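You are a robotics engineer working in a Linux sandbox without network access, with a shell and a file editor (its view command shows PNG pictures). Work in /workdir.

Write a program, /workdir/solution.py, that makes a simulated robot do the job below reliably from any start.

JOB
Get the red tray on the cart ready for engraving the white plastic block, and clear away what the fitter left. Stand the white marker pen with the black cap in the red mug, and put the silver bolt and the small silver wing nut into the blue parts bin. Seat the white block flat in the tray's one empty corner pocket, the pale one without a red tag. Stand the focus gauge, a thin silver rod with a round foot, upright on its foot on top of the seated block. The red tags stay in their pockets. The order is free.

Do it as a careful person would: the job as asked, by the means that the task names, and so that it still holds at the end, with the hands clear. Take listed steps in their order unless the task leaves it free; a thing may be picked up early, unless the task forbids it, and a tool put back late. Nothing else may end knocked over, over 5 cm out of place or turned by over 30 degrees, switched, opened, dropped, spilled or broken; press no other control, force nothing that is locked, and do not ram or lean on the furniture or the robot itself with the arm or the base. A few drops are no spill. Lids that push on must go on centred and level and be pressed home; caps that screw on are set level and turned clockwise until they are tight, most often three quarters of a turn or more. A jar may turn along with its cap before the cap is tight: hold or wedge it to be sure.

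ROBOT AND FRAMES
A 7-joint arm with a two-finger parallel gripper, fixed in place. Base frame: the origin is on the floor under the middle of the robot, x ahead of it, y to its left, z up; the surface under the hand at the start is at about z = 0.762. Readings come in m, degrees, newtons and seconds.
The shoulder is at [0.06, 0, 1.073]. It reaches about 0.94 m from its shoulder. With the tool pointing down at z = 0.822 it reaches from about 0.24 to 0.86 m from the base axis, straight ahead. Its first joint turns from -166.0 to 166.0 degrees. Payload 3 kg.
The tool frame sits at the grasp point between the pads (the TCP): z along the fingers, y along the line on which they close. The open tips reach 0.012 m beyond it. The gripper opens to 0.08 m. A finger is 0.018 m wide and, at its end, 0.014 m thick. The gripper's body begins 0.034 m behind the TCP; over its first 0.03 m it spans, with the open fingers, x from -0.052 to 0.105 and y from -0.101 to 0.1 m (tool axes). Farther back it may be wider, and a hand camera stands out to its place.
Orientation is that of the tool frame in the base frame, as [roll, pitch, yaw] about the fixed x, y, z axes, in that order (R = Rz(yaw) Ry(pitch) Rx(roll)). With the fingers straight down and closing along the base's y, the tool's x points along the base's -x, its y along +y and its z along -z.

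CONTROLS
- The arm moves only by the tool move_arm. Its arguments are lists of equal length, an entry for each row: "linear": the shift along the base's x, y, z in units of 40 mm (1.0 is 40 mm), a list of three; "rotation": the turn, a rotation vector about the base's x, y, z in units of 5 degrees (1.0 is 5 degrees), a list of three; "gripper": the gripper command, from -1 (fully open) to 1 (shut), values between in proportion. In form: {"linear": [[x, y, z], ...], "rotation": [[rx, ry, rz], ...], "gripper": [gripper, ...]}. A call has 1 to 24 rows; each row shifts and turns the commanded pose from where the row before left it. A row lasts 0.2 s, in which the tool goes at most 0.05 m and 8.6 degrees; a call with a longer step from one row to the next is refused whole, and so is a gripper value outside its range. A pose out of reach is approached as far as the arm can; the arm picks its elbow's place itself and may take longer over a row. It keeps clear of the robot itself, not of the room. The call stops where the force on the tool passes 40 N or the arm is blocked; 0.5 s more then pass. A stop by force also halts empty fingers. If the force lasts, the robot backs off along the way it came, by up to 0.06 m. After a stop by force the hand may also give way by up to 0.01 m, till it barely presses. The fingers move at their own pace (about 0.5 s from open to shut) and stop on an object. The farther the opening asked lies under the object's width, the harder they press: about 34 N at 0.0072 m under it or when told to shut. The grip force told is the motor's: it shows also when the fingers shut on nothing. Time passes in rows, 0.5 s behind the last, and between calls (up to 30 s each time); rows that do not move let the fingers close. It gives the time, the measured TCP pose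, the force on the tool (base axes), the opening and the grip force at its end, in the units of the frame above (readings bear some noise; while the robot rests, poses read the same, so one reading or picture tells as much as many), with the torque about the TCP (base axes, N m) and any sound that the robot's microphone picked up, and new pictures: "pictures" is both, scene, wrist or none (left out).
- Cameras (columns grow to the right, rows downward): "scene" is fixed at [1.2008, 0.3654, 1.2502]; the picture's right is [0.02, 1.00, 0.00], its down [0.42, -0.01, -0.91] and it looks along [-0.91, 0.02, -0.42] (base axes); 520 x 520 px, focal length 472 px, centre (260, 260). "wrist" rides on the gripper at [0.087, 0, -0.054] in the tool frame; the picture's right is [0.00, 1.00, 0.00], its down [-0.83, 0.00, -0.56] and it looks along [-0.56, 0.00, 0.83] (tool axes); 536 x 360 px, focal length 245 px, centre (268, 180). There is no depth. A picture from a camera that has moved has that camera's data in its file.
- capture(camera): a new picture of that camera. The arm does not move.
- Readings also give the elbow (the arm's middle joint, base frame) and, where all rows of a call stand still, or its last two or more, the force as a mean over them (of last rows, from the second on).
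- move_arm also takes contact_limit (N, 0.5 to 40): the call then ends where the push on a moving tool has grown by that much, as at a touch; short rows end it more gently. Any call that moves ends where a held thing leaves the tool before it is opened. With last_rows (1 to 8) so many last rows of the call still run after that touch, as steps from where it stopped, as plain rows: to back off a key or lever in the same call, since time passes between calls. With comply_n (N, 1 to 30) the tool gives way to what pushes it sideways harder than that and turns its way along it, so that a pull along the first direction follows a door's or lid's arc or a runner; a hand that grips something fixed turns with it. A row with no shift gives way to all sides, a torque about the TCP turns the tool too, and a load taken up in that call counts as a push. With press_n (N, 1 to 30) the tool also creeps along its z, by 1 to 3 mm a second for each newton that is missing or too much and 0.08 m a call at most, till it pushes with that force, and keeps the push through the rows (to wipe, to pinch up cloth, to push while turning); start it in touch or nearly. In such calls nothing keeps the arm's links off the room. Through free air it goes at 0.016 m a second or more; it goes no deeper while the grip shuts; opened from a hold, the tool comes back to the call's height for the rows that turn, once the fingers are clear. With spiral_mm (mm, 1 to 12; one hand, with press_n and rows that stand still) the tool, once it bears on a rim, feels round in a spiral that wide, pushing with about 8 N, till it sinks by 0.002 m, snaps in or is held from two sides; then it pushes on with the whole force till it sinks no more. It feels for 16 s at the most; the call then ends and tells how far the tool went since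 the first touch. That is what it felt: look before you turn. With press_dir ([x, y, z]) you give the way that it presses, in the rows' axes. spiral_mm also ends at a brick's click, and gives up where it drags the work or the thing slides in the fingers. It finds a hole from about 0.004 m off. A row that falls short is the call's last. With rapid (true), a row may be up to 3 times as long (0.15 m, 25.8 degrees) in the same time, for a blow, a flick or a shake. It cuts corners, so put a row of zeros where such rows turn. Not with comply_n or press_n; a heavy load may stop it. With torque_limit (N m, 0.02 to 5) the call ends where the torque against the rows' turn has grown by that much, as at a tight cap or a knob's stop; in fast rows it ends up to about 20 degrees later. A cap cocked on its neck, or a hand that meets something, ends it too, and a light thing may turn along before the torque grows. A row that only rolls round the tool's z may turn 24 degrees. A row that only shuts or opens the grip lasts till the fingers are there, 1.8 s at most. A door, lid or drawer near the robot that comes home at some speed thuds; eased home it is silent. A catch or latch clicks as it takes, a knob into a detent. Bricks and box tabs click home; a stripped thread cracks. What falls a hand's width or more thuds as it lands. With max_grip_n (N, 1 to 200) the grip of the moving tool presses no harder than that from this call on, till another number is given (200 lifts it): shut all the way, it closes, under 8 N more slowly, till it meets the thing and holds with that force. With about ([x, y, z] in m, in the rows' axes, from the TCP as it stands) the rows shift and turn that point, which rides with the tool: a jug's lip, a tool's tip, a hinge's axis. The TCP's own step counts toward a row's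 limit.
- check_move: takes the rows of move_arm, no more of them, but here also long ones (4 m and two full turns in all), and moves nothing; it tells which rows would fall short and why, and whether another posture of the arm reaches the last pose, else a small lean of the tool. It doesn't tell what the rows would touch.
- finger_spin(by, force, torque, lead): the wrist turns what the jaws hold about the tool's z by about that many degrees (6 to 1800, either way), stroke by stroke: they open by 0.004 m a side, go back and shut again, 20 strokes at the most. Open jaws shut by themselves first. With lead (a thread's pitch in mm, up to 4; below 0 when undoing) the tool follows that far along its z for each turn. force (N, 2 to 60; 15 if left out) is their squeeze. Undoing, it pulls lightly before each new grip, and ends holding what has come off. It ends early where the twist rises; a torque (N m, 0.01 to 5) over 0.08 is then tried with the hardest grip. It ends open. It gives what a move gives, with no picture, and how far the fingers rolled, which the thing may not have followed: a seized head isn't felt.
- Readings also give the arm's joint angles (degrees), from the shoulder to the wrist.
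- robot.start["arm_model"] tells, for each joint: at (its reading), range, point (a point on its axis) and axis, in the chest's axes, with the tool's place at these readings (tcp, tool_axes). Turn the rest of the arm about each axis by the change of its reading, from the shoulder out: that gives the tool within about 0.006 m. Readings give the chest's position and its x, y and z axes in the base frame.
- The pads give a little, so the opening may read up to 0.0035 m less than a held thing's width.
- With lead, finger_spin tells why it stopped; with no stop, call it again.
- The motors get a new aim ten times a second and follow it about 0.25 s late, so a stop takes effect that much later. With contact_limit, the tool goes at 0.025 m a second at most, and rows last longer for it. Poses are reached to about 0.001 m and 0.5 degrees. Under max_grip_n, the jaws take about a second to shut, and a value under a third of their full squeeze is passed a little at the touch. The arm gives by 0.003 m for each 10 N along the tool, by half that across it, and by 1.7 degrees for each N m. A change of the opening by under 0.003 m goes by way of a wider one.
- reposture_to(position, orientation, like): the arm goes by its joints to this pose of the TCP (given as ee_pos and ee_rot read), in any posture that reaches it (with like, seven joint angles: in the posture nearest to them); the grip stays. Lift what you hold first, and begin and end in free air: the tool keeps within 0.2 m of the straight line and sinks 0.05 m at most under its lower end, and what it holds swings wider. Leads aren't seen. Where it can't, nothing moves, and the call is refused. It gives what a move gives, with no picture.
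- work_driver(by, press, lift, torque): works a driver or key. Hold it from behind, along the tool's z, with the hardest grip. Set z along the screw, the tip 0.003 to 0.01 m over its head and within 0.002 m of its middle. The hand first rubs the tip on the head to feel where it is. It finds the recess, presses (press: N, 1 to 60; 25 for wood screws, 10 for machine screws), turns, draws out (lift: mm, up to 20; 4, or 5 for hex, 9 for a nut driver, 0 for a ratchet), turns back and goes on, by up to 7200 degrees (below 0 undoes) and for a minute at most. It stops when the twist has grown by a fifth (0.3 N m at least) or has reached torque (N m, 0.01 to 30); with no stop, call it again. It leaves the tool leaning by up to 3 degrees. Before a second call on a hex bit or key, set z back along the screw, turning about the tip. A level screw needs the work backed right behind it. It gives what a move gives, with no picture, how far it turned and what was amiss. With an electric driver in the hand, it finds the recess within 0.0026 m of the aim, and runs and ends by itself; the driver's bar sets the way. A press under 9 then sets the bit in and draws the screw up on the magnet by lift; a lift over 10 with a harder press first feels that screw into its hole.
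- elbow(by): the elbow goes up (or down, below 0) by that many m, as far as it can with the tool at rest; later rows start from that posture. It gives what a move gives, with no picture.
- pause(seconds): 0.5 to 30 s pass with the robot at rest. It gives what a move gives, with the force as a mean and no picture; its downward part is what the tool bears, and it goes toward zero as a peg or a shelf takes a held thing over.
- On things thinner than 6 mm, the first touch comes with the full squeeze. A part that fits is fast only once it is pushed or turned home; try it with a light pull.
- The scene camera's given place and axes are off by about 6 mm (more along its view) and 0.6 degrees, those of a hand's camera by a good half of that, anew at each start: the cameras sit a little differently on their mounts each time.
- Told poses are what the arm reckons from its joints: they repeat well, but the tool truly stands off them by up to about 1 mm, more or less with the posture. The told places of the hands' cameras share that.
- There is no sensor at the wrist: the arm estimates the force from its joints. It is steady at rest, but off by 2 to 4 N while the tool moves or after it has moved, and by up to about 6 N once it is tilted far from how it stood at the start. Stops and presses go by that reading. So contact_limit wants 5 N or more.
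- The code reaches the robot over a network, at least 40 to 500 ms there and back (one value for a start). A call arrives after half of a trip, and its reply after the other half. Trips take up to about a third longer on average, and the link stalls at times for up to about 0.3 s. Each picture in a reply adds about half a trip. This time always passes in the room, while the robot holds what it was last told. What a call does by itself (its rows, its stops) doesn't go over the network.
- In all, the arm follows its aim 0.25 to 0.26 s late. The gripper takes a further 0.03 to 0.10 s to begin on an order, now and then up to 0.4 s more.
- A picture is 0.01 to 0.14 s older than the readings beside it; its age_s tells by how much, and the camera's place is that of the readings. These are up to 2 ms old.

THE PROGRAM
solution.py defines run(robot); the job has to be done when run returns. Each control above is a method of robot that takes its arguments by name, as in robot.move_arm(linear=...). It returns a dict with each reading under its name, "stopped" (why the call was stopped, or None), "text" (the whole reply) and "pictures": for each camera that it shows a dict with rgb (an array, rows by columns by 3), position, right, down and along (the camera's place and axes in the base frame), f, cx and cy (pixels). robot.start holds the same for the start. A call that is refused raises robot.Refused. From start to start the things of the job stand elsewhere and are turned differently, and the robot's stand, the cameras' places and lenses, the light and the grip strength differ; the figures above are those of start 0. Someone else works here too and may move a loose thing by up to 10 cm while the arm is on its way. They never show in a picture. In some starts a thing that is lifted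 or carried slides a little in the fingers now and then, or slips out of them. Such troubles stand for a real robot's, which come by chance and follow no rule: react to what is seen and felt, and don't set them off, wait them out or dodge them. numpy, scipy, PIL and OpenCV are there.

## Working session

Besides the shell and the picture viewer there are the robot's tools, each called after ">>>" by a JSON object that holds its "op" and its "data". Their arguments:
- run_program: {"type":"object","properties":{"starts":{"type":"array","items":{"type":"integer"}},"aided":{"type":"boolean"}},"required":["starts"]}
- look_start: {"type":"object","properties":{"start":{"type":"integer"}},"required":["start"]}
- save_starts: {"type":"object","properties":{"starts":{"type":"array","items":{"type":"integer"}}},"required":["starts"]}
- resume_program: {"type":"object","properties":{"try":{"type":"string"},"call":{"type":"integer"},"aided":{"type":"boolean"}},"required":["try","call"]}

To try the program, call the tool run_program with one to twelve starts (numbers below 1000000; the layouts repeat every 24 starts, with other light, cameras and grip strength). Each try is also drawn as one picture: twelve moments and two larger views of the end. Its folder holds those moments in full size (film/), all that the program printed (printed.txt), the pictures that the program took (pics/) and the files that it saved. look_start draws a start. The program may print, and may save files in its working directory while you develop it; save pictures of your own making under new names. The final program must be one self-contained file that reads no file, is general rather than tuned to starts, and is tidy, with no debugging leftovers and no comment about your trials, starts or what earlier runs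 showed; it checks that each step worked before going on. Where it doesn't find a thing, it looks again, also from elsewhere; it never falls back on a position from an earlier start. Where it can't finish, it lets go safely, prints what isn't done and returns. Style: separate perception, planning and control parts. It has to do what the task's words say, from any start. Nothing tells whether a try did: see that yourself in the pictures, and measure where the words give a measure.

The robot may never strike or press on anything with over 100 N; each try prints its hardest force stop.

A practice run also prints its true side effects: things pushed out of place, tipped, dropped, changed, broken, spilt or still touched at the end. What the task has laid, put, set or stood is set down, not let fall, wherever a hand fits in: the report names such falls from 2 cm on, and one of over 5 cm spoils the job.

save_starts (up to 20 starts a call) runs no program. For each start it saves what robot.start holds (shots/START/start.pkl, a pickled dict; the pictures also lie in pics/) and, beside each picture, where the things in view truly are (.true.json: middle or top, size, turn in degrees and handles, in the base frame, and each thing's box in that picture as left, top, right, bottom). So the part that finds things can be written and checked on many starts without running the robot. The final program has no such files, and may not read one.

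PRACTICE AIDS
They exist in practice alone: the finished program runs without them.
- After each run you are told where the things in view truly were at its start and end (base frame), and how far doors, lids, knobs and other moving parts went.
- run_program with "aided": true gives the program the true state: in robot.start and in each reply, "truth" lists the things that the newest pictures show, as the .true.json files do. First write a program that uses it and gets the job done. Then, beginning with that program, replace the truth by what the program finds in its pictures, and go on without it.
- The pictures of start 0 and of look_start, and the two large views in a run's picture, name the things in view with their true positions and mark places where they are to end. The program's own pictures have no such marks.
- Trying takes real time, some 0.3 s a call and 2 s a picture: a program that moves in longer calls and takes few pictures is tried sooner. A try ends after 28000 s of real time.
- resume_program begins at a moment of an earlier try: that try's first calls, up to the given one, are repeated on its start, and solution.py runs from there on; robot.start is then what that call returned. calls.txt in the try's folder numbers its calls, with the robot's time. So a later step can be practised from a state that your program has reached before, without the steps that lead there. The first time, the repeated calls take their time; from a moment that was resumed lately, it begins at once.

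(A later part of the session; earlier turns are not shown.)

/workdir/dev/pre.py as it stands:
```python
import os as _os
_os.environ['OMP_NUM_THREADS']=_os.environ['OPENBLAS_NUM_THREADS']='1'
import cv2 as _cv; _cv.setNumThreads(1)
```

View /workdir/dev/a.png

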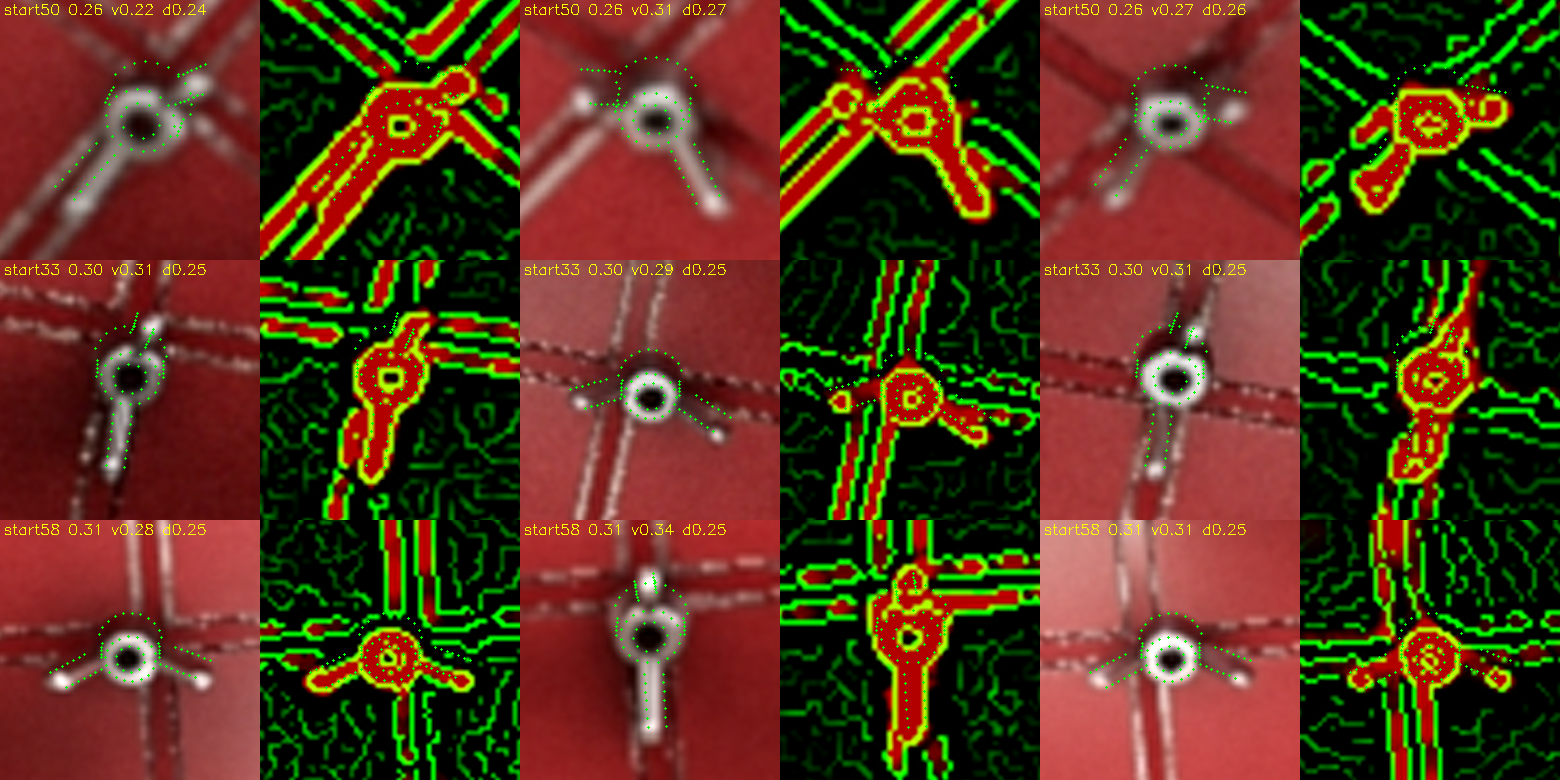

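```bash
cd /workdir/dev; ls; wc -l src/*; cat build.sh; ls runs 2>/dev/null; ls /workdir
```

```text
a.png
all.sh
b.png
base1.py
bench.py
build.sh
c.png
cal.pkl
cal0.npy
cands.py
drop_test.py
ev.py
explore1.py
final.py
fitshape.py
h.py
hook_push.py
job_truth.py
lg.py
lost.py
m.py
meas.py
mont.py
multi.sh
o0.txt
o1.txt
plan_test.py
planes.py
pre.py
replay.pkl
replay.py
scene0.png
scene1.png
scene2.png
scene3.png
score.py
showc.py
src
src_011
src_014
src_aided
sub.py
t.py
t_bin.py
t_cal.py
t_conf.py
t_hand.py
t_hand2.py
t_maps.py
t_multi.py
t_slide.py
t_survey.py
t_things.py
t_tray.py
v.py
v2.py
w_bin.png
w_block.png
w_bolt.png
w_gauge.png
w_mug.png
w_nut.png
w_pen.png
wrap.py
  201 src/0_head.py
  166 src/1a_shapes.py
  325 src/1b_view.py
  172 src/1c_scene.py
  392 src/2_plan.py
  136 src/3_control.py
  329 src/4_job.py
 1721 total
cd /workdir/dev
cat src/*.py > final.py
if [ "$1" = final ]; then cp final.py ../solution.py; else cat pre.py final.py wrap.py $1 > ../solution.py; fi
cd ..; python -c "import solution; print('ok', len(open('solution.py').readlines()))"; python -m pyflakes dev/final.py 2>/dev/null
__pycache__
dev
pics
runs
shots
solution.py
start0
```

```bash
cd /workdir/dev; cat src/0_head.py src/1a_shapes.py
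```

```text
"""Clears the red tray, seats the white block in it and stands the focus gauge on the block.

The parts, in order: geometry, perception, planning, control, and the job that joins them.
Lengths are in metres and angles in degrees. Poses are in the base frame unless said otherwise.
"""
from contextlib import contextmanager
from copy import copy
from dataclasses import dataclass, replace
from itertools import count, cycle, islice, product

import cv2
import numpy as np
from scipy.ndimage import map_coordinates
from scipy.spatial.transform import Rotation

HOMES = dict(bolt="bin", nut="bin", pen="mug", block="tray", gauge="block")


class Trouble(Exception):
    """A step could not be planned or did not work."""


# ======================================================================================
# Geometry
# ======================================================================================

X, Y, Z = np.eye(3)
NONE = np.zeros(3)

CART_Z, PLATE_HEIGHT = 0.762, 0.010
TRAY_SIZE = (0.345, 0.2575, 0.007)
POCKET_SIZE = (0.0775, 0.0495, 0.003)
CORNER_POCKET = (0.124, 0.094)
BLOCK_SIZE = (0.072, 0.044, 0.015)
BIN_SIZE = (0.148, 0.233, 0.125)
BIN_FRONT_HEIGHT, BIN_FLOOR, BIN_LEDGE = 0.064, 0.004, 0.101
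MUG_RADIUS, MUG_BORE, MUG_HEIGHT, MUG_FLOOR = 0.038, 0.034, 0.097, 0.009
PEN_LENGTH, PEN_RADIUS = 0.135, 0.009
FOOT_RADIUS, FOOT_HEIGHT = 0.013, 0.005
ROD_RADIUS, ROD_LENGTH, ROD_LEAN = 0.0027, 0.045, 5.3
TAB_SIZE = (0.0115, 0.007, 0.022)


def turn(axis, degrees):
    """The rotation matrix for a turn about an axis; several angles give several matrices."""
    return Rotation.from_rotvec(np.multiply.outer(degrees, axis), degrees=True).as_matrix()


def wrap(degrees):
    return (degrees + 180.0) % 360.0 - 180.0


def heading(vector):
    return np.degrees(np.arctan2(vector[1], vector[0]))


def unit(vectors):
    return vectors / np.maximum(np.linalg.norm(vectors, axis=-1, keepdims=True), 1e-12)


def distinct(points, apart):
    """The points without those that lie near an earlier one."""
    return [p for i, p in enumerate(points) if all(np.linalg.norm(p - other) > apart for other in points[:i])]


class Pose:
    """A rigid placement that takes a point x to R x + p."""

    def __init__(self, p=(0.0, 0.0, 0.0), R=np.eye(3)):
        self.p = np.array(p, float)
        self.R = np.array(R, float)

    def __matmul__(self, other):
        return Pose(self.apply(other.p), self.R @ other.R)

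    def apply(self, points):
        return np.asarray(points) @ self.R.T + self.p

    def local(self, points):
        return (np.asarray(points) - self.p) @ self.R

    def inverse(self):
        return Pose(-self.p @ self.R, self.R.T)

    def raised(self, height):
        return Pose(self.p + height * Z, self.R)

    def distance(self, other):
        return float(np.linalg.norm(self.p - other.p))

    def angle(self, other):
        return float(np.degrees(Rotation.from_matrix(self.R.T @ other.R).magnitude()))


def hand_turn(yaw, pitch=0.0, roll=0.0):
    """Fingers down and the camera facing the heading yaw; pitch raises the camera's side."""
    return turn(Z, yaw) @ turn(X, roll) @ np.diag([-1.0, 1.0, -1.0]) @ turn(Y, pitch)


class Box:
    def __init__(self, centre, size, R=np.eye(3)):
        self.pose, self.half = Pose(centre, R), np.array(size) / 2

    def distance(self, points):
        beyond = np.abs(self.pose.local(points)) - self.half
        return np.linalg.norm(np.maximum(beyond, 0), axis=-1) + np.minimum(beyond.max(-1), 0)

    def surface(self, step):
        ticks = [np.linspace(-h, h, int(np.ceil(2 * h / step)) + 1) for h in self.half]
        grid = np.array(list(product(*ticks)))
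        return self.pose.apply(grid[np.isclose(np.abs(grid), self.half).any(1)])


class Tube:
    """A cylinder about the z axis, solid unless it has a bore."""

    def __init__(self, radius, low, high, bore=None):
        self.radius, self.low, self.high, self.bore = radius, low, high, bore

    def distance(self, points):
        r = np.hypot(points[..., 0], points[..., 1])
        side = r - self.radius if self.bore is None else np.maximum(r - self.radius, self.bore - r)
        end = np.maximum(points[..., 2] - self.high, self.low - points[..., 2])
        return np.hypot(np.maximum(side, 0), np.maximum(end, 0)) + np.minimum(np.maximum(side, end), 0)

    def surface(self, step):
        angles = np.linspace(0, 2 * np.pi, int(np.ceil(2 * np.pi * self.radius / step)), endpoint=False)
        heights = np.linspace(self.low, self.high, int(np.ceil((self.high - self.low) / step)) + 1)
        return np.array([(self.radius * np.cos(a), self.radius * np.sin(a), z) for a in angles for z in heights])


# The gauge's rod leans a little on its foot, and ends in a flat tab.
ROD = Pose(FOOT_HEIGHT * Z, turn(Y, -ROD_LEAN))
TAB = ROD @ Pose((ROD_LENGTH + TAB_SIZE[2] / 2) * Z)

# Block, pen and bolt have their origins in their middles, the others under their feet.
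SOLIDS = {
    "bin": [Box((side * 0.0725, 0, 0.0625), (0.005, BIN_SIZE[1], BIN_SIZE[2])) for side in (-1, 1)] + [
        Box((0, 0.113, 0.0625), (BIN_SIZE[0], 0.007, BIN_SIZE[2])),
        Box((0, 0.108, 0.115), (BIN_SIZE[0], 0.017, 0.020)),
        Box((0, -0.114, BIN_FRONT_HEIGHT / 2), (BIN_SIZE[0], 0.010, BIN_FRONT_HEIGHT)),
        Box((0, 0, 0.006), (0.14, 0.22, 0.012))],
    "mug": [Tube(MUG_RADIUS, 0, MUG_HEIGHT, MUG_BORE), Box((0.057, 0, 0.052), (0.040, 0.012, 0.074))],
    "block": [Box(NONE, BLOCK_SIZE)],
    "gauge": [Tube(FOOT_RADIUS, 0, FOOT_HEIGHT), Box(ROD.apply(0.034 * Z), (*TAB_SIZE[:2], 0.066), ROD.R)],
    "pen": [Box(NONE, (PEN_LENGTH, 2 * PEN_RADIUS, 2 * PEN_RADIUS))],
    "bolt": [Box(NONE, (0.058, 0.010, 0.010)), Box((-0.0255, 0, 0), (0.007, 0.019, 0.017))],
    "nut": [Tube(0.007, 0, 0.009), Box((0, 0, 0.013), (0.038, 0.004, 0.012))],
}

# The ways each thing can rest on a level floor, the usual one first.
LEVEL = Pose()
RESTS = {
    "tray": [LEVEL], "bin": [LEVEL], "mug": [LEVEL],
    "block": [Pose(BLOCK_SIZE[2] / 2 * Z)],
    "gauge": [LEVEL] + [Pose((0, side * 0.036, 0.013), turn(X, side * 98)) for side in (1, -1)],
    "pen": [Pose(PEN_RADIUS * Z)],
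    "bolt": [Pose(0.007 * Z, turn(Y, 4)), Pose(0.029 * Z, turn(Y, -90))],
    "nut": [LEVEL] + [Pose((-0.008, 0, height), turn(Y, lean) @ turn(Z, twist)) for lean, twist, height in (
        (111, 90, 0.010), (90, 90, 0.0065), (69, 45, 0.007), (69, -45, 0.007), (50, 30, 0.0045), (50, -30, 0.0045))],
}
PEN_IN_MUG = [Pose(turn(X, lean)[2] @ (0, PEN_RADIUS, PEN_LENGTH / 2) * Z, turn(X, lean) @ turn(Y, end * 90))
              for lean in (14, 22, 30) for end in (1, -1)]

# The hand without its fingers, in the tool frame: palm, side box, camera with stalk, and wrist.
HAND_SOLIDS = [
    Box((0, 0, -0.047), (0.050, 0.203, 0.026)),
    Box((0, 0, -0.084), (0.064, 0.204, 0.048)),
    Box((0, 0.008, -0.120), (0.072, 0.190, 0.024)),
    Box((0, -0.045, -0.135), (0.072, 0.090, 0.040)),
    Box((-0.041, 0, -0.067), (0.022, 0.032, 0.046)),
    Box((0.097, 0, -0.070), (0.026, 0.026, 0.026), turn(Y, -34)),
    Box((0.058, 0, -0.086), (0.066, 0.012, 0.012), turn(Y, -22)),
    Tube(0.045, -0.25, -0.10),
]
FINGER_TIP, FINGER_WIDTH = 0.012, 0.018
MAX_OPENING = 0.08
CAMERA_IN_TOOL = Pose((0.087, 0, -0.054), turn(Y, -34.3) @ turn(Z, 90))


def finger_solids(opening):
    """Both fingers at an opening, in the tool frame."""
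    return [Box((0, side * (opening / 2 + y), z), size) for side in (-1, 1) for y, z, size in (
        (0.0075, 0.0, (FINGER_WIDTH, 0.015, 2 * FINGER_TIP)),
        (0.0160, -0.024, (0.022, 0.020, 0.024)))]


def knuckles(opening):
    """Where the fingers join the palm, in the tool frame."""
    return [Box((0, side * (opening / 2 + 0.02), -0.04), (0.03, 0.035, 0.02)) for side in (-1, 1)]


def finger_tips(opening):
    """The corners of both fingers' ends, in the tool frame."""
    return np.array([(x * FINGER_WIDTH / 2, side * y, FINGER_TIP)
                     for x, side, y in product((-1, 1), (-1, 1), (0.004, opening / 2 + 0.015))])


def surface(solids, step):
    return np.vstack([solid.surface(step) for solid in solids])



# ======================================================================================
# Perception
# ======================================================================================

RED, BLUE, DARK, PALE, PLAIN, METAL, BARE = range(7)


class Shape:
    """What a thing looks like: marks along its edges, and marks of a known colour.

    A mark has a point, a tangent, two faces of which one must be turned to the camera, and two
    half-axes. These span the cross-section of a round part, whose outline shifts with the view.
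    """

    def __init__(self, spacing, edge_kind="any"):
        self.spacing, self.edge_kind = spacing, edge_kind
        self.edges, self.spots, self.colours = np.zeros((0, 6, 3)), np.zeros((0, 6, 3)), np.zeros(0, int)

    @property
    def size(self):
        return np.linalg.norm(self.edges[:, 0], axis=1).max()

    def _add(self, parts, colour):
        marks = np.stack(np.broadcast_arrays(*parts), 1)
        if colour is None:
            self.edges = np.vstack([self.edges, marks])
        else:
            self.spots = np.vstack([self.spots, marks[::2]])
            self.colours = np.append(self.colours, [colour] * len(marks[::2]))
        return self

    def line(self, a, b, colour=None, faces=(NONE, NONE), half_axes=(NONE, NONE)):
        along = np.subtract(b, a)
        points = np.linspace(a, b, 2 * int(np.ceil(np.linalg.norm(along) / self.spacing)) + 1)[1::2]
        return self._add((points, unit(along), *faces, *half_axes), colour)

    def path(self, corners, colour=None):
        for a, b in zip(corners, corners[1:]):
            self.line(a, b, colour)
        return self

    def rod(self, a, b, radius, colour=None, thin=None):
        """Both outlines of a round part, flattened along y if thin is given."""
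        half_axes = (radius * unit(np.cross(np.subtract(b, a), Y)), (thin or radius) * Y)
        return self.line(a, b, colour, half_axes=half_axes).line(b, a, colour, half_axes=half_axes)

    def ring(self, centre, axis, radius, colour=None, on="rim"):
        """A circle round an axis, on a part's "side", on its "end", or on the "rim" between them."""
        count = max(8, int(2 * np.pi * radius / self.spacing))
        out = turn(axis, np.arange(count) * 360 / count) @ Y
        faces = (axis if on == "end" else out, out if on == "side" else axis)
        return self._add((centre + radius * out, np.cross(axis, out), *faces, NONE, NONE), colour)

    def box(self, pose, size):
        for (along, u, v), i, j in product(((X, Y, Z), (Y, Z, X), (Z, X, Y)), (-1, 1), (-1, 1)):
            ends = pose.apply((i * u + j * v + (-along, along)) * size / 2)
            self.line(*ends, faces=(i * pose.R @ u, j * pose.R @ v))
        return self


def trace(marks, R, p):
    """For poses of marks in a camera's frame: their points, their normals in the picture, and weights.

    A weight is zero where the mark is turned away, and small where its line is seen end on.
    """
    points, tangents, face_a, face_b, half_a, half_b = marks.transpose(1, 2, 0).astype(p.dtype)
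    eye = -np.einsum("ni,nij->nj", p, R)

    def towards_eye(vectors):
        return eye @ vectors - (points * vectors).sum(0)

    facing = np.maximum(towards_eye(face_a), towards_eye(face_b)) >= 0
    a, b = (towards_eye(np.cross(half, tangents, axis=0))[:, None] for half in (half_a, half_b))
    seen = R @ (points + (a * half_a + b * half_b) / (np.sqrt(a * a + b * b) + 1e-12)) + p[..., None]
    (x, y, z), (dx, dy, dz) = seen.transpose(1, 0, 2), (R @ tangents).transpose(1, 0, 2)
    normals = (dy * z - dz * y) + 1j * (dz * x - dx * z)
    lengths = abs(normals) + 1e-9
    return seen.transpose(0, 2, 1), normals / lengths, facing * lengths / np.sqrt(x * x + y * y + z * z)


def rectangle(centre, size):
    return centre + np.array([(1, 1, 0), (1, -1, 0), (-1, -1, 0), (-1, 1, 0), (1, 1, 0)]) * size / 2


def tray_shape(pocket=None):
    top = TRAY_SIZE[2] * Z
    shape = Shape(0.012, "red").path(rectangle(top, TRAY_SIZE))
    shape.path(rectangle(top, (0.32, 0.08, 0)), RED).path(rectangle(top, (0.14, 0.22, 0)), RED)
    shape.path(rectangle(NONE, np.add(TRAY_SIZE, 0.04)), PLAIN)
    if pocket is not None:
        shape.spacing = 0.005
        shape.path(rectangle(top + (*pocket, 0), POCKET_SIZE))
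    return shape


def bin_shape():
    x, y, z = BIN_SIZE[0] / 2, BIN_SIZE[1] / 2, BIN_SIZE[2]
    shape = Shape(0.012).path([(-x, -y, z), (-x, y, z), (x, y, z), (x, -y, z)])
    for along, height in ((-y, BIN_FRONT_HEIGHT), (-y + 0.008, BIN_FRONT_HEIGHT), (BIN_LEDGE, z)):
        shape.line((-x, along, height), (x, along, height))
    for side in (-1, 1):
        shape.line((side * x, -y, 0), (side * x, -y, z))
        shape.line((side * x, y, 0), (side * x, y, z), faces=(side * X, Y))
        shape.line((side * x, -y, 0), (side * x, y, 0), faces=(side * X, -Z))
        shape.line((-x, side * y, 0), (x, side * y, 0), faces=(side * Y, -Z))
    shape.path([(-0.066, -0.1, 0.11), (-0.066, 0.108, 0.118), (0.066, 0.108, 0.118), (0.066, -0.1, 0.11)], BLUE)
    return shape.path(rectangle(0.02 * Z, (0.124, 0.2, 0)), BLUE)


def mug_shape():
    rim = MUG_HEIGHT * Z
    shape = Shape(0.007).rod(0.1 * rim, rim, MUG_RADIUS).ring(0.003 * Z, -Z, 0.0355)
    shape.ring(rim, Z, MUG_RADIUS).ring(rim, Z, 0.035)
    handle = np.array([(0.040, 0, 0.083), (0.060, 0, 0.083), (0.071, 0, 0.070),
                       (0.071, 0, 0.034), (0.060, 0, 0.021), (0.040, 0, 0.021)])
    for a, b in zip(handle, handle[1:]):
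        shape.rod(a, b, 0.005).line(a, b, RED)
    for height in (0.03, 0.07):
        shape.ring(height * Z, Z, MUG_RADIUS - 0.002, RED, on="side")
    return shape.ring(rim, Z, 0.02, PLAIN)


def block_shape():
    top = BLOCK_SIZE[2] / 2 * Z
    return Shape(0.004).box(LEVEL, BLOCK_SIZE).path(rectangle(top / 2, (0.06, 0.032, 0)), PALE)


def gauge_shape():
    rod, tab = ROD.apply([NONE, ROD_LENGTH * Z]), TAB.apply([-0.009 * Z, 0.009 * Z])
    shape = Shape(0.003, "metal").ring(NONE, -Z, FOOT_RADIUS).ring(FOOT_HEIGHT * Z, Z, FOOT_RADIUS)
    shape.rod(*rod, ROD_RADIUS).box(TAB, TAB_SIZE)
    shape.line(*rod, METAL).line(*tab, METAL).ring(FOOT_HEIGHT / 2 * Z, Z, 0.009, METAL)
    return shape.rod(0.02 * Z, tab[1], 0.014, BARE)


def pen_shape():
    plug, cap, end = -0.062 * X, 0.018 * X, PEN_LENGTH / 2 * X
    shape = Shape(0.004).rod(-end, cap, 0.0083).rod(cap, end, PEN_RADIUS)
    shape.ring(plug, X, 0.0083, on="side").ring(cap, X, PEN_RADIUS, on="side")
    shape.ring(-end, -X, 0.0078).ring(end, X, 0.0075)
    return shape.rod(0.95 * plug, 0.6 * cap, 0.005, PALE).rod(1.4 * cap, 0.95 * end, 0.0055, DARK)


def bolt_shape():
    head, neck, tip = -0.029 * X, -0.0225 * X, 0.029 * X
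    shape = Shape(0.003, "metal").rod(neck, tip, 0.0048).rod(head, neck, 0.009)
    shape.ring(head, -X, 0.0088).ring(neck, X, 0.009).ring(tip, X, 0.0045)
    shape.line(neck, tip, METAL).rod(head, neck, 0.0065, METAL)
    return shape.rod(0.6 * neck, tip, 0.009, BARE).line(1.2 * tip, 1.5 * tip, BARE)


def nut_shape():
    top = 0.009 * Z
    shape = Shape(0.002, "metal").rod(NONE, top, 0.0067).ring(NONE, -Z, 0.0075).ring(top, Z, 0.0058)
    shape.ring(NONE, -Z, 0.0033, on="end").ring(top, Z, 0.0033, on="end").ring(0.8 * top, Z, 0.0046, METAL)
    for side in (-1, 1):
        root, tip = np.array([(side * 0.008, 0, 0.008), (side * 0.0168, 0, 0.0168)])
        shape.rod(root, tip, 0.0033, thin=0.0018).line(root, tip, METAL).line(tip, root, METAL)
        shape.rod(1.4 * root, tip, 0.0075, BARE, thin=0.006).line(1.28 * tip, 1.7 * tip, BARE)
    return shape


SHAPES = dict(tray=tray_shape(), bin=bin_shape(), mug=mug_shape(), block=block_shape(),
              gauge=gauge_shape(), pen=pen_shape(), bolt=bolt_shape(), nut=nut_shape())
```

```bash
cd /workdir/dev; cat src/1b_view.py
```

```text
def ramp(values, low, high):
    return np.clip((values - low) / (high - low), 0, 1)


def blur(image, sigma):
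    if np.iscomplexobj(image):
        return blur(image.real, sigma) + 1j * blur(image.imag, sigma)
    return cv2.GaussianBlur(image, (0, 0), sigma)


def disc(radius):
    return cv2.getStructuringElement(cv2.MORPH_ELLIPSE, (2 * radius + 1,) * 2)


def sample(image, pixels):
    """An image's values between its pixels. Pixels are complex numbers: column + i row."""
    return map_coordinates(image, [pixels.imag, pixels.real], order=1, mode="nearest")


def edge_field(channels):
    """Squared gradients in units of the grain, as complex numbers: so an edge has no sign."""
    smooth = blur(channels, 0.7)
    gradient = cv2.Sobel(smooth, -1, 1, 0) + 1j * cv2.Sobel(smooth, -1, 0, 1)
    field = np.atleast_3d(gradient ** 2).mean(2)
    return field / (7 * np.quantile(abs(field), 0.4) + 30)


class View:
    """One picture, its camera, and the maps that shapes are matched against."""

    def __init__(self, picture, mount=LEVEL, covers=()):
        axes = np.column_stack([picture["right"], picture["down"], picture["along"]])
        self.told = Pose(picture["position"], Rotation.from_matrix(axes).as_matrix())
        self.pose = self.told @ mount
        self.focal, self.centre = picture["f"], picture["cx"] - 0.5 + 1j * (picture["cy"] - 0.5)
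        self.edges, self.colours = self._analyse(np.asarray(picture["rgb"], np.float32))
        self.maps = {}

        # How far each pixel sees: not at all on the rim, nor on the solids that the covers' points outline.
        self.depth = np.pad(np.full(np.subtract(self.colours.shape[:2], 4), 9, np.float32), 2, constant_values=-9)
        for points in covers:
            pixels = self.pixels(self.pose.local(points))
            corners = np.column_stack([pixels.real, pixels.imag]).round().astype(np.int32)
            cv2.fillConvexPoly(self.depth, cv2.convexHull(corners), -9)

    def _analyse(self, rgb):
        """Edge fields of three kinds, and a map for each of the colours."""
        red, green, blue = smooth = blur(rgb, 0.6).transpose(2, 0, 1)
        redness = ramp((red - np.maximum(green, blue)) / (red + 10), 0.30, 0.55)
        blueness = ramp((blue - red) / (blue + 10), 0.15, 0.40)
        light, plain = smooth.max(0), 1 - np.maximum(redness, blueness)
        per_metre = self.focal / (self.pose.p[2] - CART_Z)

        def ground(image, reach):
            return cv2.medianBlur(image.astype(np.uint8), 2 * int(np.clip(reach * per_metre, 4, 50)) + 1)

        # Metal is greyer than a coloured ground, once the tray's thin gaps are wiped out.
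        # It mirrors a grey or blue ground, and shows there by its contrast, in light and in shadow.
        grey = 255 * (smooth.min(0) + 6) / (light + 12)
        grey = cv2.morphologyEx(grey, cv2.MORPH_OPEN, disc(int(np.clip(0.0011 * per_metre, 1, 3))))
        tones = 16 * np.sqrt(rgb)
        contrast = blur(abs(blur(tones, 0.6) - ground(tones, 0.013)).max(2), 1.0) / (1 + 0.9 * blueness)
        contrast *= 1 - np.maximum(redness, ground(255 * redness, 0.013) / 255)
        metal = np.maximum(ramp(grey - ground(grey, 0.022), 12, 45), ramp(contrast, 4, 14))
        mirrored = np.maximum(cv2.erode(ramp(grey, 120, 170), disc(2)), cv2.dilate(blueness, disc(2)))

        edges = dict(any=edge_field(rgb), red=edge_field(rgb[..., 0] - rgb[..., 1:].mean(2)))
        edges["metal"] = edge_field(tones) * (mirrored + 0.02) + edge_field(grey) * (1 - mirrored)
        dark, pale = ramp(light, 120, 60) * plain, ramp(light, 60, 110) * plain
        return edges, (255 * np.dstack([redness, blueness, dark, pale, plain, metal, 1 - metal])).astype(np.uint8)

    def shade(self, points):
        """Puts out of sight what lies behind a surface that is given by close-set points."""
        seen, nearest = self.pose.local(points), np.full_like(self.depth, 9)
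        np.minimum.at(nearest.reshape(-1), self.index(seen), np.maximum(seen[:, 2], 0) + 0.015)
        self.depth = np.minimum(self.depth, cv2.erode(nearest, disc(2)))

    def pixels(self, points):
        """Where points in the camera's frame show in the picture."""
        return (points[..., 0] + 1j * points[..., 1]) * (self.focal / np.maximum(points[..., 2], 0.005)) + self.centre

    def index(self, points):
        """The same as indices into a flattened map; points outside the picture fall on its rim."""
        pixels, (rows, columns) = self.pixels(points), self.depth.shape
        return (np.clip(pixels.imag + 0.5, 0, rows - 1).astype(np.int32) * columns
                + np.clip(pixels.real + 0.5, 0, columns - 1).astype(np.int32))

    def locate(self, points):
        """For points in the camera's frame: their indices, and whether they are in sight."""
        at = self.index(points)
        return at, points[..., 2] < self.depth.take(at)

    def faces(self, points, margin):
        """Which points lie in the field of view, or within a margin of it."""
        x, y, z = self.pose.local(points).T
        return np.maximum(abs(x) - z * self.centre.real / self.focal, abs(y) - z * self.centre.imag / self.focal) < margin

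    def _ridges(self, kind):
        strength, across = abs(self.edges[kind]), np.exp(0.5j * np.angle(self.edges[kind]))
        grid = np.add.outer(1j * np.arange(strength.shape[0]), np.arange(strength.shape[1]))
        crest = (strength >= sample(strength, grid + across)) & (strength > sample(strength, grid - across))
        return (crest * (self.depth > 0) * self.edges[kind] / (strength + 1)).astype(np.complex64)

    def blurred(self, kind, miss, points):
        """Edge and colour maps that forgive a miss of so many metres at points in the camera's frame."""
        sigma = 2 ** int(np.clip(np.log2(1.4 * miss * self.focal / max(np.median(points[:, 2]), 0.05)), 0, 4))
        if kind not in self.maps:
            self.maps = {kind: self._ridges(kind)}
        if (kind, sigma) not in self.maps:
            near = blur(self.maps[kind], sigma) * sigma * 2.5
            self.maps[kind, sigma] = near / np.maximum(abs(near), 1), blur(self.colours, sigma / 2)
        return self.maps[kind, sigma]

    def find_edges(self, shape, pose, span):
        """Seeks each edge point's edge across itself: gives pixels, normals and which were found."""
        points, normals, weights = (part[0] for part in trace(shape.edges, pose.R[None], pose.p[None]))
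        pixels, steps = self.pixels(points), np.arange(-span - 0.25, span + 0.3, 0.25)
        across = sample(self.edges[shape.edge_kind], pixels[:, None] + steps * normals[:, None])
        across *= normals[:, None].conj() ** 2
        strength = np.where(across.real > 0.6 * abs(across), across.real, 0)
        middle = strength[:, 1:-1]
        peaks = (middle >= strength[:, :-2]) & (middle > strength[:, 2:]) & (middle > 1)
        best = (peaks * middle ** 0.25 * np.exp(-(steps[1:-1] / span) ** 2)).argmax(1) + 1
        around = np.clip(best[:, None] + np.arange(-3, 4), 0, len(steps) - 1)
        crest = np.take_along_axis(strength, around, 1)
        crest = crest - crest.min(1, keepdims=True) + 1e-9
        shift = (steps[around] * crest).sum(1) / crest.sum(1)
        return pixels + shift * normals, normals, (weights > 0.2) & self.locate(points)[1] & peaks.any(1)


def soft_mean(values, weights):
    """A geometric mean along the last axis: it is high only if all the values that count are."""
    return np.exp(np.average(np.log(values + 0.02), -1, weights + 1e-9)) - 0.02


def groups(labels):
    """A matrix that sums up the values that have the same label."""
    return (labels[:, None] == np.unique(labels)).astype(np.float32)


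def rate(shape, views, R, p, miss, every=1):
    """For many poses of a shape: how well what is in sight of it matches, and the share in sight.

    The edges of each direction and each of the colours have to match. A miss of so many metres is
    forgiven. Near views count for more than far ones.
    """
    by_direction, by_colour = groups(abs(shape.edges[::every, 1]).argmax(1)), groups(shape.colours)
    matched, edges_seen = np.zeros((2, len(p), by_direction.shape[1]))
    coloured, spots_seen = np.zeros((2, len(p), by_colour.shape[1]))
    share = np.zeros(len(p))
    for view in views:
        rows = np.flatnonzero(view.faces(p, shape.size))
        if not len(rows):
            continue
        R_seen, p_seen = (view.pose.R.T @ R[rows]).astype(np.float32), view.pose.local(p[rows]).astype(np.float32)
        nearness = np.minimum(0.09 / (p_seen ** 2).sum(1), 2)[:, None]
        edges, colours = view.blurred(shape.edge_kind, miss, p_seen)

        points, normals, weights = trace(shape.edges[::every], R_seen, p_seen)
        at, in_sight = view.locate(points)
        seen = weights * in_sight
        share[rows] = np.maximum(share[rows], seen.sum(1) / (weights.sum(1) + 1e-9))
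        seen *= nearness
        matched[rows] += (np.maximum((edges.take(at) * normals.conj() ** 2).real, 0) * seen) @ by_direction
        edges_seen[rows] += seen @ by_direction

        points, _, weights = trace(shape.spots, R_seen, p_seen)
        at, in_sight = view.locate(points)
        seen = weights * in_sight * nearness
        coloured[rows] += (colours.take(at * colours.shape[2] + shape.colours) * seen) @ by_colour / 255
        spots_seen[rows] += seen @ by_colour
    colour = ((coloured + 0.05) / (spots_seen + 0.1)).prod(1) ** (1 / min(by_colour.shape[1], 1.5))
    return soft_mean(matched / (edges_seen + 0.1), edges_seen) * (0.15 + 0.85 * colour), share


def merit(match, share):
    return match * (0.3 + 0.7 * share)


def nudge(values):
    return Pose(values[:3], Rotation.from_rotvec(values[3:6], degrees=True).as_matrix())


def fit(shape, views, seen_from, spread, spans):
    """The values, of about the given spread, for which seen_from(view, values) lays a shape on its edges."""
    x, probes = np.zeros(len(spread)), np.vstack([np.zeros(len(spread)), 0.01 * np.eye(len(spread))])
    for span in np.repeat(spans, 2):
        misses = []
        for view in views:
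            poses = [seen_from(view, values) for values in (x + probes) * spread]
            edges, normals, found = view.find_edges(shape, poses[0], span)
            points = trace(shape.edges, np.array([pose.R for pose in poses]), np.array([pose.p for pose in poses]))[0]
            misses.append(((view.pixels(points) - edges) * normals.conj()).real[:, found] / (0.4 * span))
        misses = np.hstack(misses)
        slopes, step = (misses[1:] - misses[0]) / 0.01, np.zeros(len(x))
        for _ in range(4):
            weighted = slopes / (1 + (misses[0] + step @ slopes) ** 2)
            step = -np.linalg.solve(weighted @ slopes.T + np.eye(len(x)), weighted @ misses[0] + x)
        x += step
    return x * spread


def refine(shape, views, pose, frame, spread, spans=(2.5, 1.5)):
    """The pose, shifted along and turned about the axes of a frame till it fits the views."""
    def moved(values):
        return frame @ nudge(values) @ frame.inverse() @ pose
    return moved(fit(shape, views, lambda view, values: view.pose.inverse() @ moved(values), np.array(spread), spans))


def narrow_down(shape, views, place, grid, steps):
    """The best few poses: rates place(values) on a grid, then on ever finer ones round the best."""
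    def merits_of(values, miss, every):
        return np.concatenate([merit(*rate(shape, views, *place(part), miss, every))
                               for part in np.array_split(values, len(values) // (400 * every) + 1)])

    steps = np.array(steps, float)
    merits = merits_of(grid, 0.5 * steps[0], every=3)
    apart, moves = 1.6 * steps, np.array(list(product((-1, 0, 1), repeat=len(steps))))
    for count in (60, 25, 10, 4):
        best = []
        for i in np.argsort(-merits)[:30 * count]:
            if len(best) < count and not (abs(grid[best] - grid[i]) < apart).all(1).any():
                best.append(i)
        if count == 4:
            return [Pose(p, R) for R, p in zip(*place(grid[best]))]
        steps = steps / 2
        grid = (grid[best, None] + moves * steps).reshape(-1, len(steps))
        merits = merits_of(grid, 0.6 * steps[0], every=1)


@dataclass
class Sighting:
    pose: Pose
    match: float
    share: float

    @property
    def score(self):
        return merit(self.match, self.share)


def sighting(name, views, pose):
    """How well a pose holds up in each of the views: a true thing shows in all that can see it."""
    matches, shares = np.hstack([rate(SHAPES[name], [view], pose.R[None], pose.p[None], SEARCH_STEPS[name][0] / 8)
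                                 for view in views])
    weights = (shares / [view.pose.distance(pose) for view in views]) ** 2
    return Sighting(pose, soft_mean(matches, weights), np.sort(shares)[-2:].mean())


SEARCH_STEPS = dict(tray=(0.03, 7.5), bin=(0.02, 10), mug=(0.014, 30), block=(0.009, 15), gauge=(0.006, 15),
                    pen=(0.009, 9), bolt=(0.006, 12), nut=(0.005, 20))
HALF_TURN_ALIKE = ("tray", "block", "nut")
MAIN_COLOURS = dict(block=PALE, pen=PALE, gauge=METAL, bolt=METAL, nut=METAL)

# How far a fit may shift and turn a thing: on its floor, propped up on something, and between the pads.
SLIDING = (0.003, 0.003, 1e-5, 1e-3, 1e-3, 5)
PROPPED = (0.003, 0.003, 0.003, 5, 5, 5)
PIVOTING = (0.0015, 0.0005, 0.002, 0.3, 2, 0.3)
WIDE_SPANS = (4, 2.5, 1.5)


def hinted(name, views, points):
    """Which of the points show enough of a thing's main colour to be worth a closer search."""
    if name not in MAIN_COLOURS:
        return np.ones(len(points), bool)
    hints, looks = np.zeros((2, len(points)))
    for view in views:
        seen = view.pose.local(points)
        at, in_sight = view.locate(seen)
        colours = view.blurred(SHAPES[name].edge_kind, SEARCH_STEPS[name][0], seen)[1]
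        hints += colours[..., MAIN_COLOURS[name]].take(at) * in_sight / 255
        looks += in_sight
    return hints > 0.12 * looks


def search(name, views, centre, radius, floor, rest):
    """The best few sightings of a thing in one way of resting, within a radius. floor(points) gives heights."""
    shape, (step, turn_step) = SHAPES[name], SEARCH_STEPS[name]

    def place(values):
        R = turn(Z, values[:, 2])
        return R @ rest.R, np.column_stack([values[:, :2], floor(values)]) + R @ rest.p

    ticks = np.arange(-radius, radius + step / 2, step)
    places = np.array([(x, y, 0) for x in ticks for y in ticks if np.hypot(x, y) <= radius]) + centre * (1, 1, 0)
    places = places[hinted(name, views, places + np.outer(floor(places) + rest.p[2], Z))]
    if not views or not len(places):
        return []
    yaws = np.arange(0, 180 if name in HALF_TURN_ALIKE and abs(rest.R[2, 2]) > 0.99 else 360, turn_step)
    grid = (places[:, None] + np.outer(yaws, Z)).reshape(-1, 3)
    return [sighting(name, views, refine(shape, views, pose, Pose(pose.p), SLIDING))
            for pose in narrow_down(shape, views, place, grid, (step, step, turn_step))]


def find_in_hand(name, view, tool, in_tool):
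    """Where a held thing is now, in the tool frame: it may have slid out a little, and pivoted between the pads."""
    def place(values):
        R = turn(Y, values[:, 1])
        return tool.R @ R @ in_tool.R, tool.apply(R @ in_tool.p + np.outer(values[:, 0], Z))

    def slide_and_pivot(found):
        moved = tool.inverse() @ found.pose @ in_tool.inverse()
        return np.array([moved.p[2], np.degrees(np.arcsin(moved.R[0, 2]))])

    def likelihood(found):
        return found.score / (1 + np.sum((slide_and_pivot(found) / (0.02, 25)) ** 2))

    shape, grid = SHAPES[name], np.array(list(product(np.arange(-0.004, 0.013, 0.002), range(-36, 37, 3))))
    found = [sighting(name, [view], refine(shape, [view], pose, tool, PIVOTING, WIDE_SPANS))
             for pose in [tool @ in_tool] + narrow_down(shape, [view], place, grid, (0.002, 3))]
    change = slide_and_pivot(max(found, key=likelihood))
    slide, pivot = change * (abs(change) > (0.002, 2.5))
    return Pose(slide * Z, turn(Y, pivot)) @ in_tool


def calibrate(views, tray, pocket):
    """How the wrist camera truly sits on its mount, and the tray's pose, from several views of the tray."""
    def seen_from(view, values):
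        return (view.told @ nudge(values[:6])).inverse() @ tray @ nudge(values[6:])

    spread = np.array([0.004] * 3 + [0.5] * 3 + [0.01, 0.01, 1e-4, 0.01, 0.01, 2])
    values = fit(tray_shape(pocket), views, seen_from, spread, (9, 5, 2.5, 1.5))
    return nudge(values[:6]), tray @ nudge(values[6:])
```

```bash
cd /workdir/dev; cat src/1c_scene.py
```

```text
WALLS = dict(bin=surface(SOLIDS["bin"][:-1], 0.003), mug=surface(SOLIDS["mug"], 0.003))


class Scene:
    """What is known of the things on the cart, and what pictures say about them."""

    # The scores from which a sighting in close views is believed; the surest things come first.
    SURE = dict(tray=0.45, bin=0.30, mug=0.22, block=0.56, pen=0.43, gauge=0.26, bolt=0.28, nut=0.25)

    def __init__(self):
        self.things = {}
        self.leads = {}
        self.corner = None

    def pose_of(self, name):
        if name not in self.things:
            raise Trouble(f"the {name} was not found")
        return self.things[name]

    @property
    def pocket(self):
        return self.pose_of("tray") @ Pose((*self.corner, TRAY_SIZE[2] - POCKET_SIZE[2]))

    def note(self, name, pose):
        """Takes down where a thing is. What is at home in it has moved along with it."""
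        for other in [other for other, home in HOMES.items() if home == name and self.is_home(other)]:
            self.things[other] = pose @ self.things[name].inverse() @ self.things[other]
        self.things[name] = pose

    def doubt(self, name):
        """Asks for a new look at a thing before the work goes on."""
        if name in self.things:
            self.leads[name] = [self.things[name].p]

    def over(self, name, size, points):
        """Which points lie over or under the outline of a box-like thing."""
        if name not in self.things:
            return np.zeros(points.shape[:-1], bool)
        thing = self.things[name]
        offsets = (points[..., :2] - thing.p[:2]) @ thing.R[:2, :2]
        return (abs(offsets) < np.divide(size[:2], 2)).all(-1)

    def floor(self, points, name):
        """The heights on which a thing would rest at these places."""
        heights = np.full(len(points), CART_Z)
        if name in HOMES:
            heights[self.over("tray", TRAY_SIZE, points)] += TRAY_SIZE[2]
            heights[self.over("bin", BIN_SIZE, points)] += BIN_FLOOR
            if name == "block":
                heights[np.linalg.norm(points[:, :2] - self.pocket.p[:2], axis=1) < 0.004] = self.pocket.p[2]
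            elif "block" in self.things:
                heights[self.over("block", BLOCK_SIZE, points)] = self.things["block"].p[2] + BLOCK_SIZE[2] / 2
        return heights

    def gaps(self, points, ignore=()):
        """How far each point is from the known things, up to 0.1."""
        gaps = np.full(len(points), 0.1)
        for name, thing in self.things.items():
            if name in SOLIDS and name not in ignore:
                near = np.linalg.norm(points - thing.p, axis=1) < SHAPES[name].size + 0.1
                if near.any():
                    local = thing.local(points[near])
                    gaps[near] = np.min([gaps[near]] + [solid.distance(local) for solid in SOLIDS[name]], 0)
        return gaps

    def hidden(self, target, sights, name):
        """From 0 to 1, how much other things are in the way of looking at a point from these directions."""
        rays = target + sights[:, None] * np.arange(0.035, 0.25, 0.006)[:, None]
        return ramp(self.gaps(rays.reshape(-1, 3), (name,)).reshape(len(sights), -1).min(1), 0.025, 0.003)

    def shade(self, views, name):
        """Puts out of sight what the bin and the mug hide, for seeking a thing."""
        for view, tall in product(views, {"bin", "mug"} & self.things.keys() - {name}):
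            view.shade(self.things[tall].apply(WALLS[tall]))

    def is_home(self, name, pose=None):
        """Whether a thing, at its known pose or at the given one, is where the job wants it."""
        pose, home = pose or self.things.get(name), self.things.get(HOMES[name])
        if pose is None or home is None:
            return False
        if name == "pen":
            return np.hypot(*(pose.p - home.p)[:2]) < MUG_BORE and abs(pose.R[2, 0]) > 0.75
        if name == "block":
            corners = self.pocket.local(pose.apply(rectangle(-BLOCK_SIZE[2] / 2 * Z, BLOCK_SIZE)))
            return (abs(corners) < (POCKET_SIZE[0] / 2 + 0.0005, POCKET_SIZE[1] / 2 + 0.0005, 0.002)).all()
        if name == "gauge":
            return (self.is_home("block") and pose.R[2, 2] > 0.97
                    and self.over("block", np.subtract(BLOCK_SIZE, FOOT_RADIUS), pose.p))
        return self.over("bin", np.subtract(BIN_SIZE, 0.006), pose.p)

    def _taken(self, name, pose):
        """Whether something else is there: a known thing, or the stock of nuts in the bin's back half."""
        if name not in HOMES:
            return False
        if self.over("bin", BIN_SIZE, pose.p) and self.things["bin"].local(pose.p)[1] > 0.005:
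            return True
        middle = pose.apply(SHAPES[name].edges[:, 0]).mean(0)
        return self.gaps(middle[None], (name, "bin"))[0] < 0.002

    def sightings(self, name, views, centre, radius, any_rest=False):
        """Where a thing may be near a centre, the likeliest first."""
        def floor(points):
            return self.floor(points, name)

        usual, *unusual = RESTS[name]
        self.shade(views, name)
        found = search(name, views, centre, radius, floor, usual)
        if any_rest and name in HOMES:
            for rest in unusual + [rest.raised(PLATE_HEIGHT) for rest in RESTS[name]]:
                found += [Sighting(one.pose, 0.9 * one.match, one.share)
                          for one in search(name, views, centre, radius, floor, rest)]
        mug = self.things.get("mug")
        if any_rest and name == "pen" and mug and np.hypot(*(mug.p - centre)[:2]) < radius:
            for rest in PEN_IN_MUG:
                found += search(name, views, mug.p, 0.02, lambda points: floor(points) + MUG_FLOOR, rest)
        return sorted((one for one in found if not self._taken(name, one.pose)), key=lambda one: -one.score)

    def belief(self, name, found):
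        """1 or more for a sighting to be believed. It takes less where the thing is expected."""
        in_bin = HOMES.get(name) == "bin" and self.is_home(name) and self.is_home(name, found.pose)
        expected = name in self.things and self.things[name].distance(found.pose) < (0.07 if in_bin else 0.04)
        return found.score / self.SURE[name] / (0.65 if expected else 1)

    def settled(self, name, views, found):
        """The sightings, and better ones where a thing is propped up on an edge or on another thing."""
        for one in found[:3]:
            propped = sighting(name, views, refine(SHAPES[name], views, one.pose, Pose(one.pose.p), PROPPED, WIDE_SPANS))
            found = found + [Sighting(propped.pose, 0.85 * propped.match, propped.share)]
        return found

    def best_sighting(self, name, views, centre, radius):
        """The sighting in close views that is most to be believed, if there is any."""
        found = self.sightings(name, views, centre, radius, any_rest=True)
        if name in HOMES:
            found = self.settled(name, views, found)
        return max(found, key=lambda one: self.belief(name, one), default=None)

    def note_tray(self, views, tray):
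        """Fixes the tray's pose and its empty corner pocket. Gives the camera's true seat on its mount."""
        def paleness(corner):
            points = tray.apply(np.vstack([rectangle((*corner, 0.004), np.multiply(POCKET_SIZE, scale))
                                           for scale in (0.3, 0.6)]))
            pale = [0.0]
            for view in views:
                at, in_sight = view.locate(view.pose.local(points))
                pale.extend(view.colours[..., PALE].take(at[in_sight]) / 255)
            return np.mean(pale)

        corner = None
        for _ in range(2):
            mount, tray = calibrate(views, tray, corner)
            for view in views:
                view.pose = view.told @ mount
            corner = max(product(*np.outer(CORNER_POCKET, (1, -1))), key=paleness)
        if paleness(corner) < 0.6:
            raise Trouble("the tray shows no empty corner pocket")
        self.things["tray"], self.corner = tray, corner
        return mount

    def seems_moved(self, name, view):
        """Whether a picture speaks against the known pose of a thing."""
        pose = self.things[name]
        here = sighting(name, [view], refine(SHAPES[name], [view], pose, Pose(pose.p), SLIDING))
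        sight = unit(view.pose.p - pose.p)
        if here.share < 0.25 or self.hidden(pose.p, sight[None], name)[0] > 0.5:
            return False
        tolerance = max(0.004, 0.02 * view.pose.distance(pose))
        return here.match < min(here.share, 0.6) * self.SURE[name] or here.pose.distance(pose) > tolerance
```

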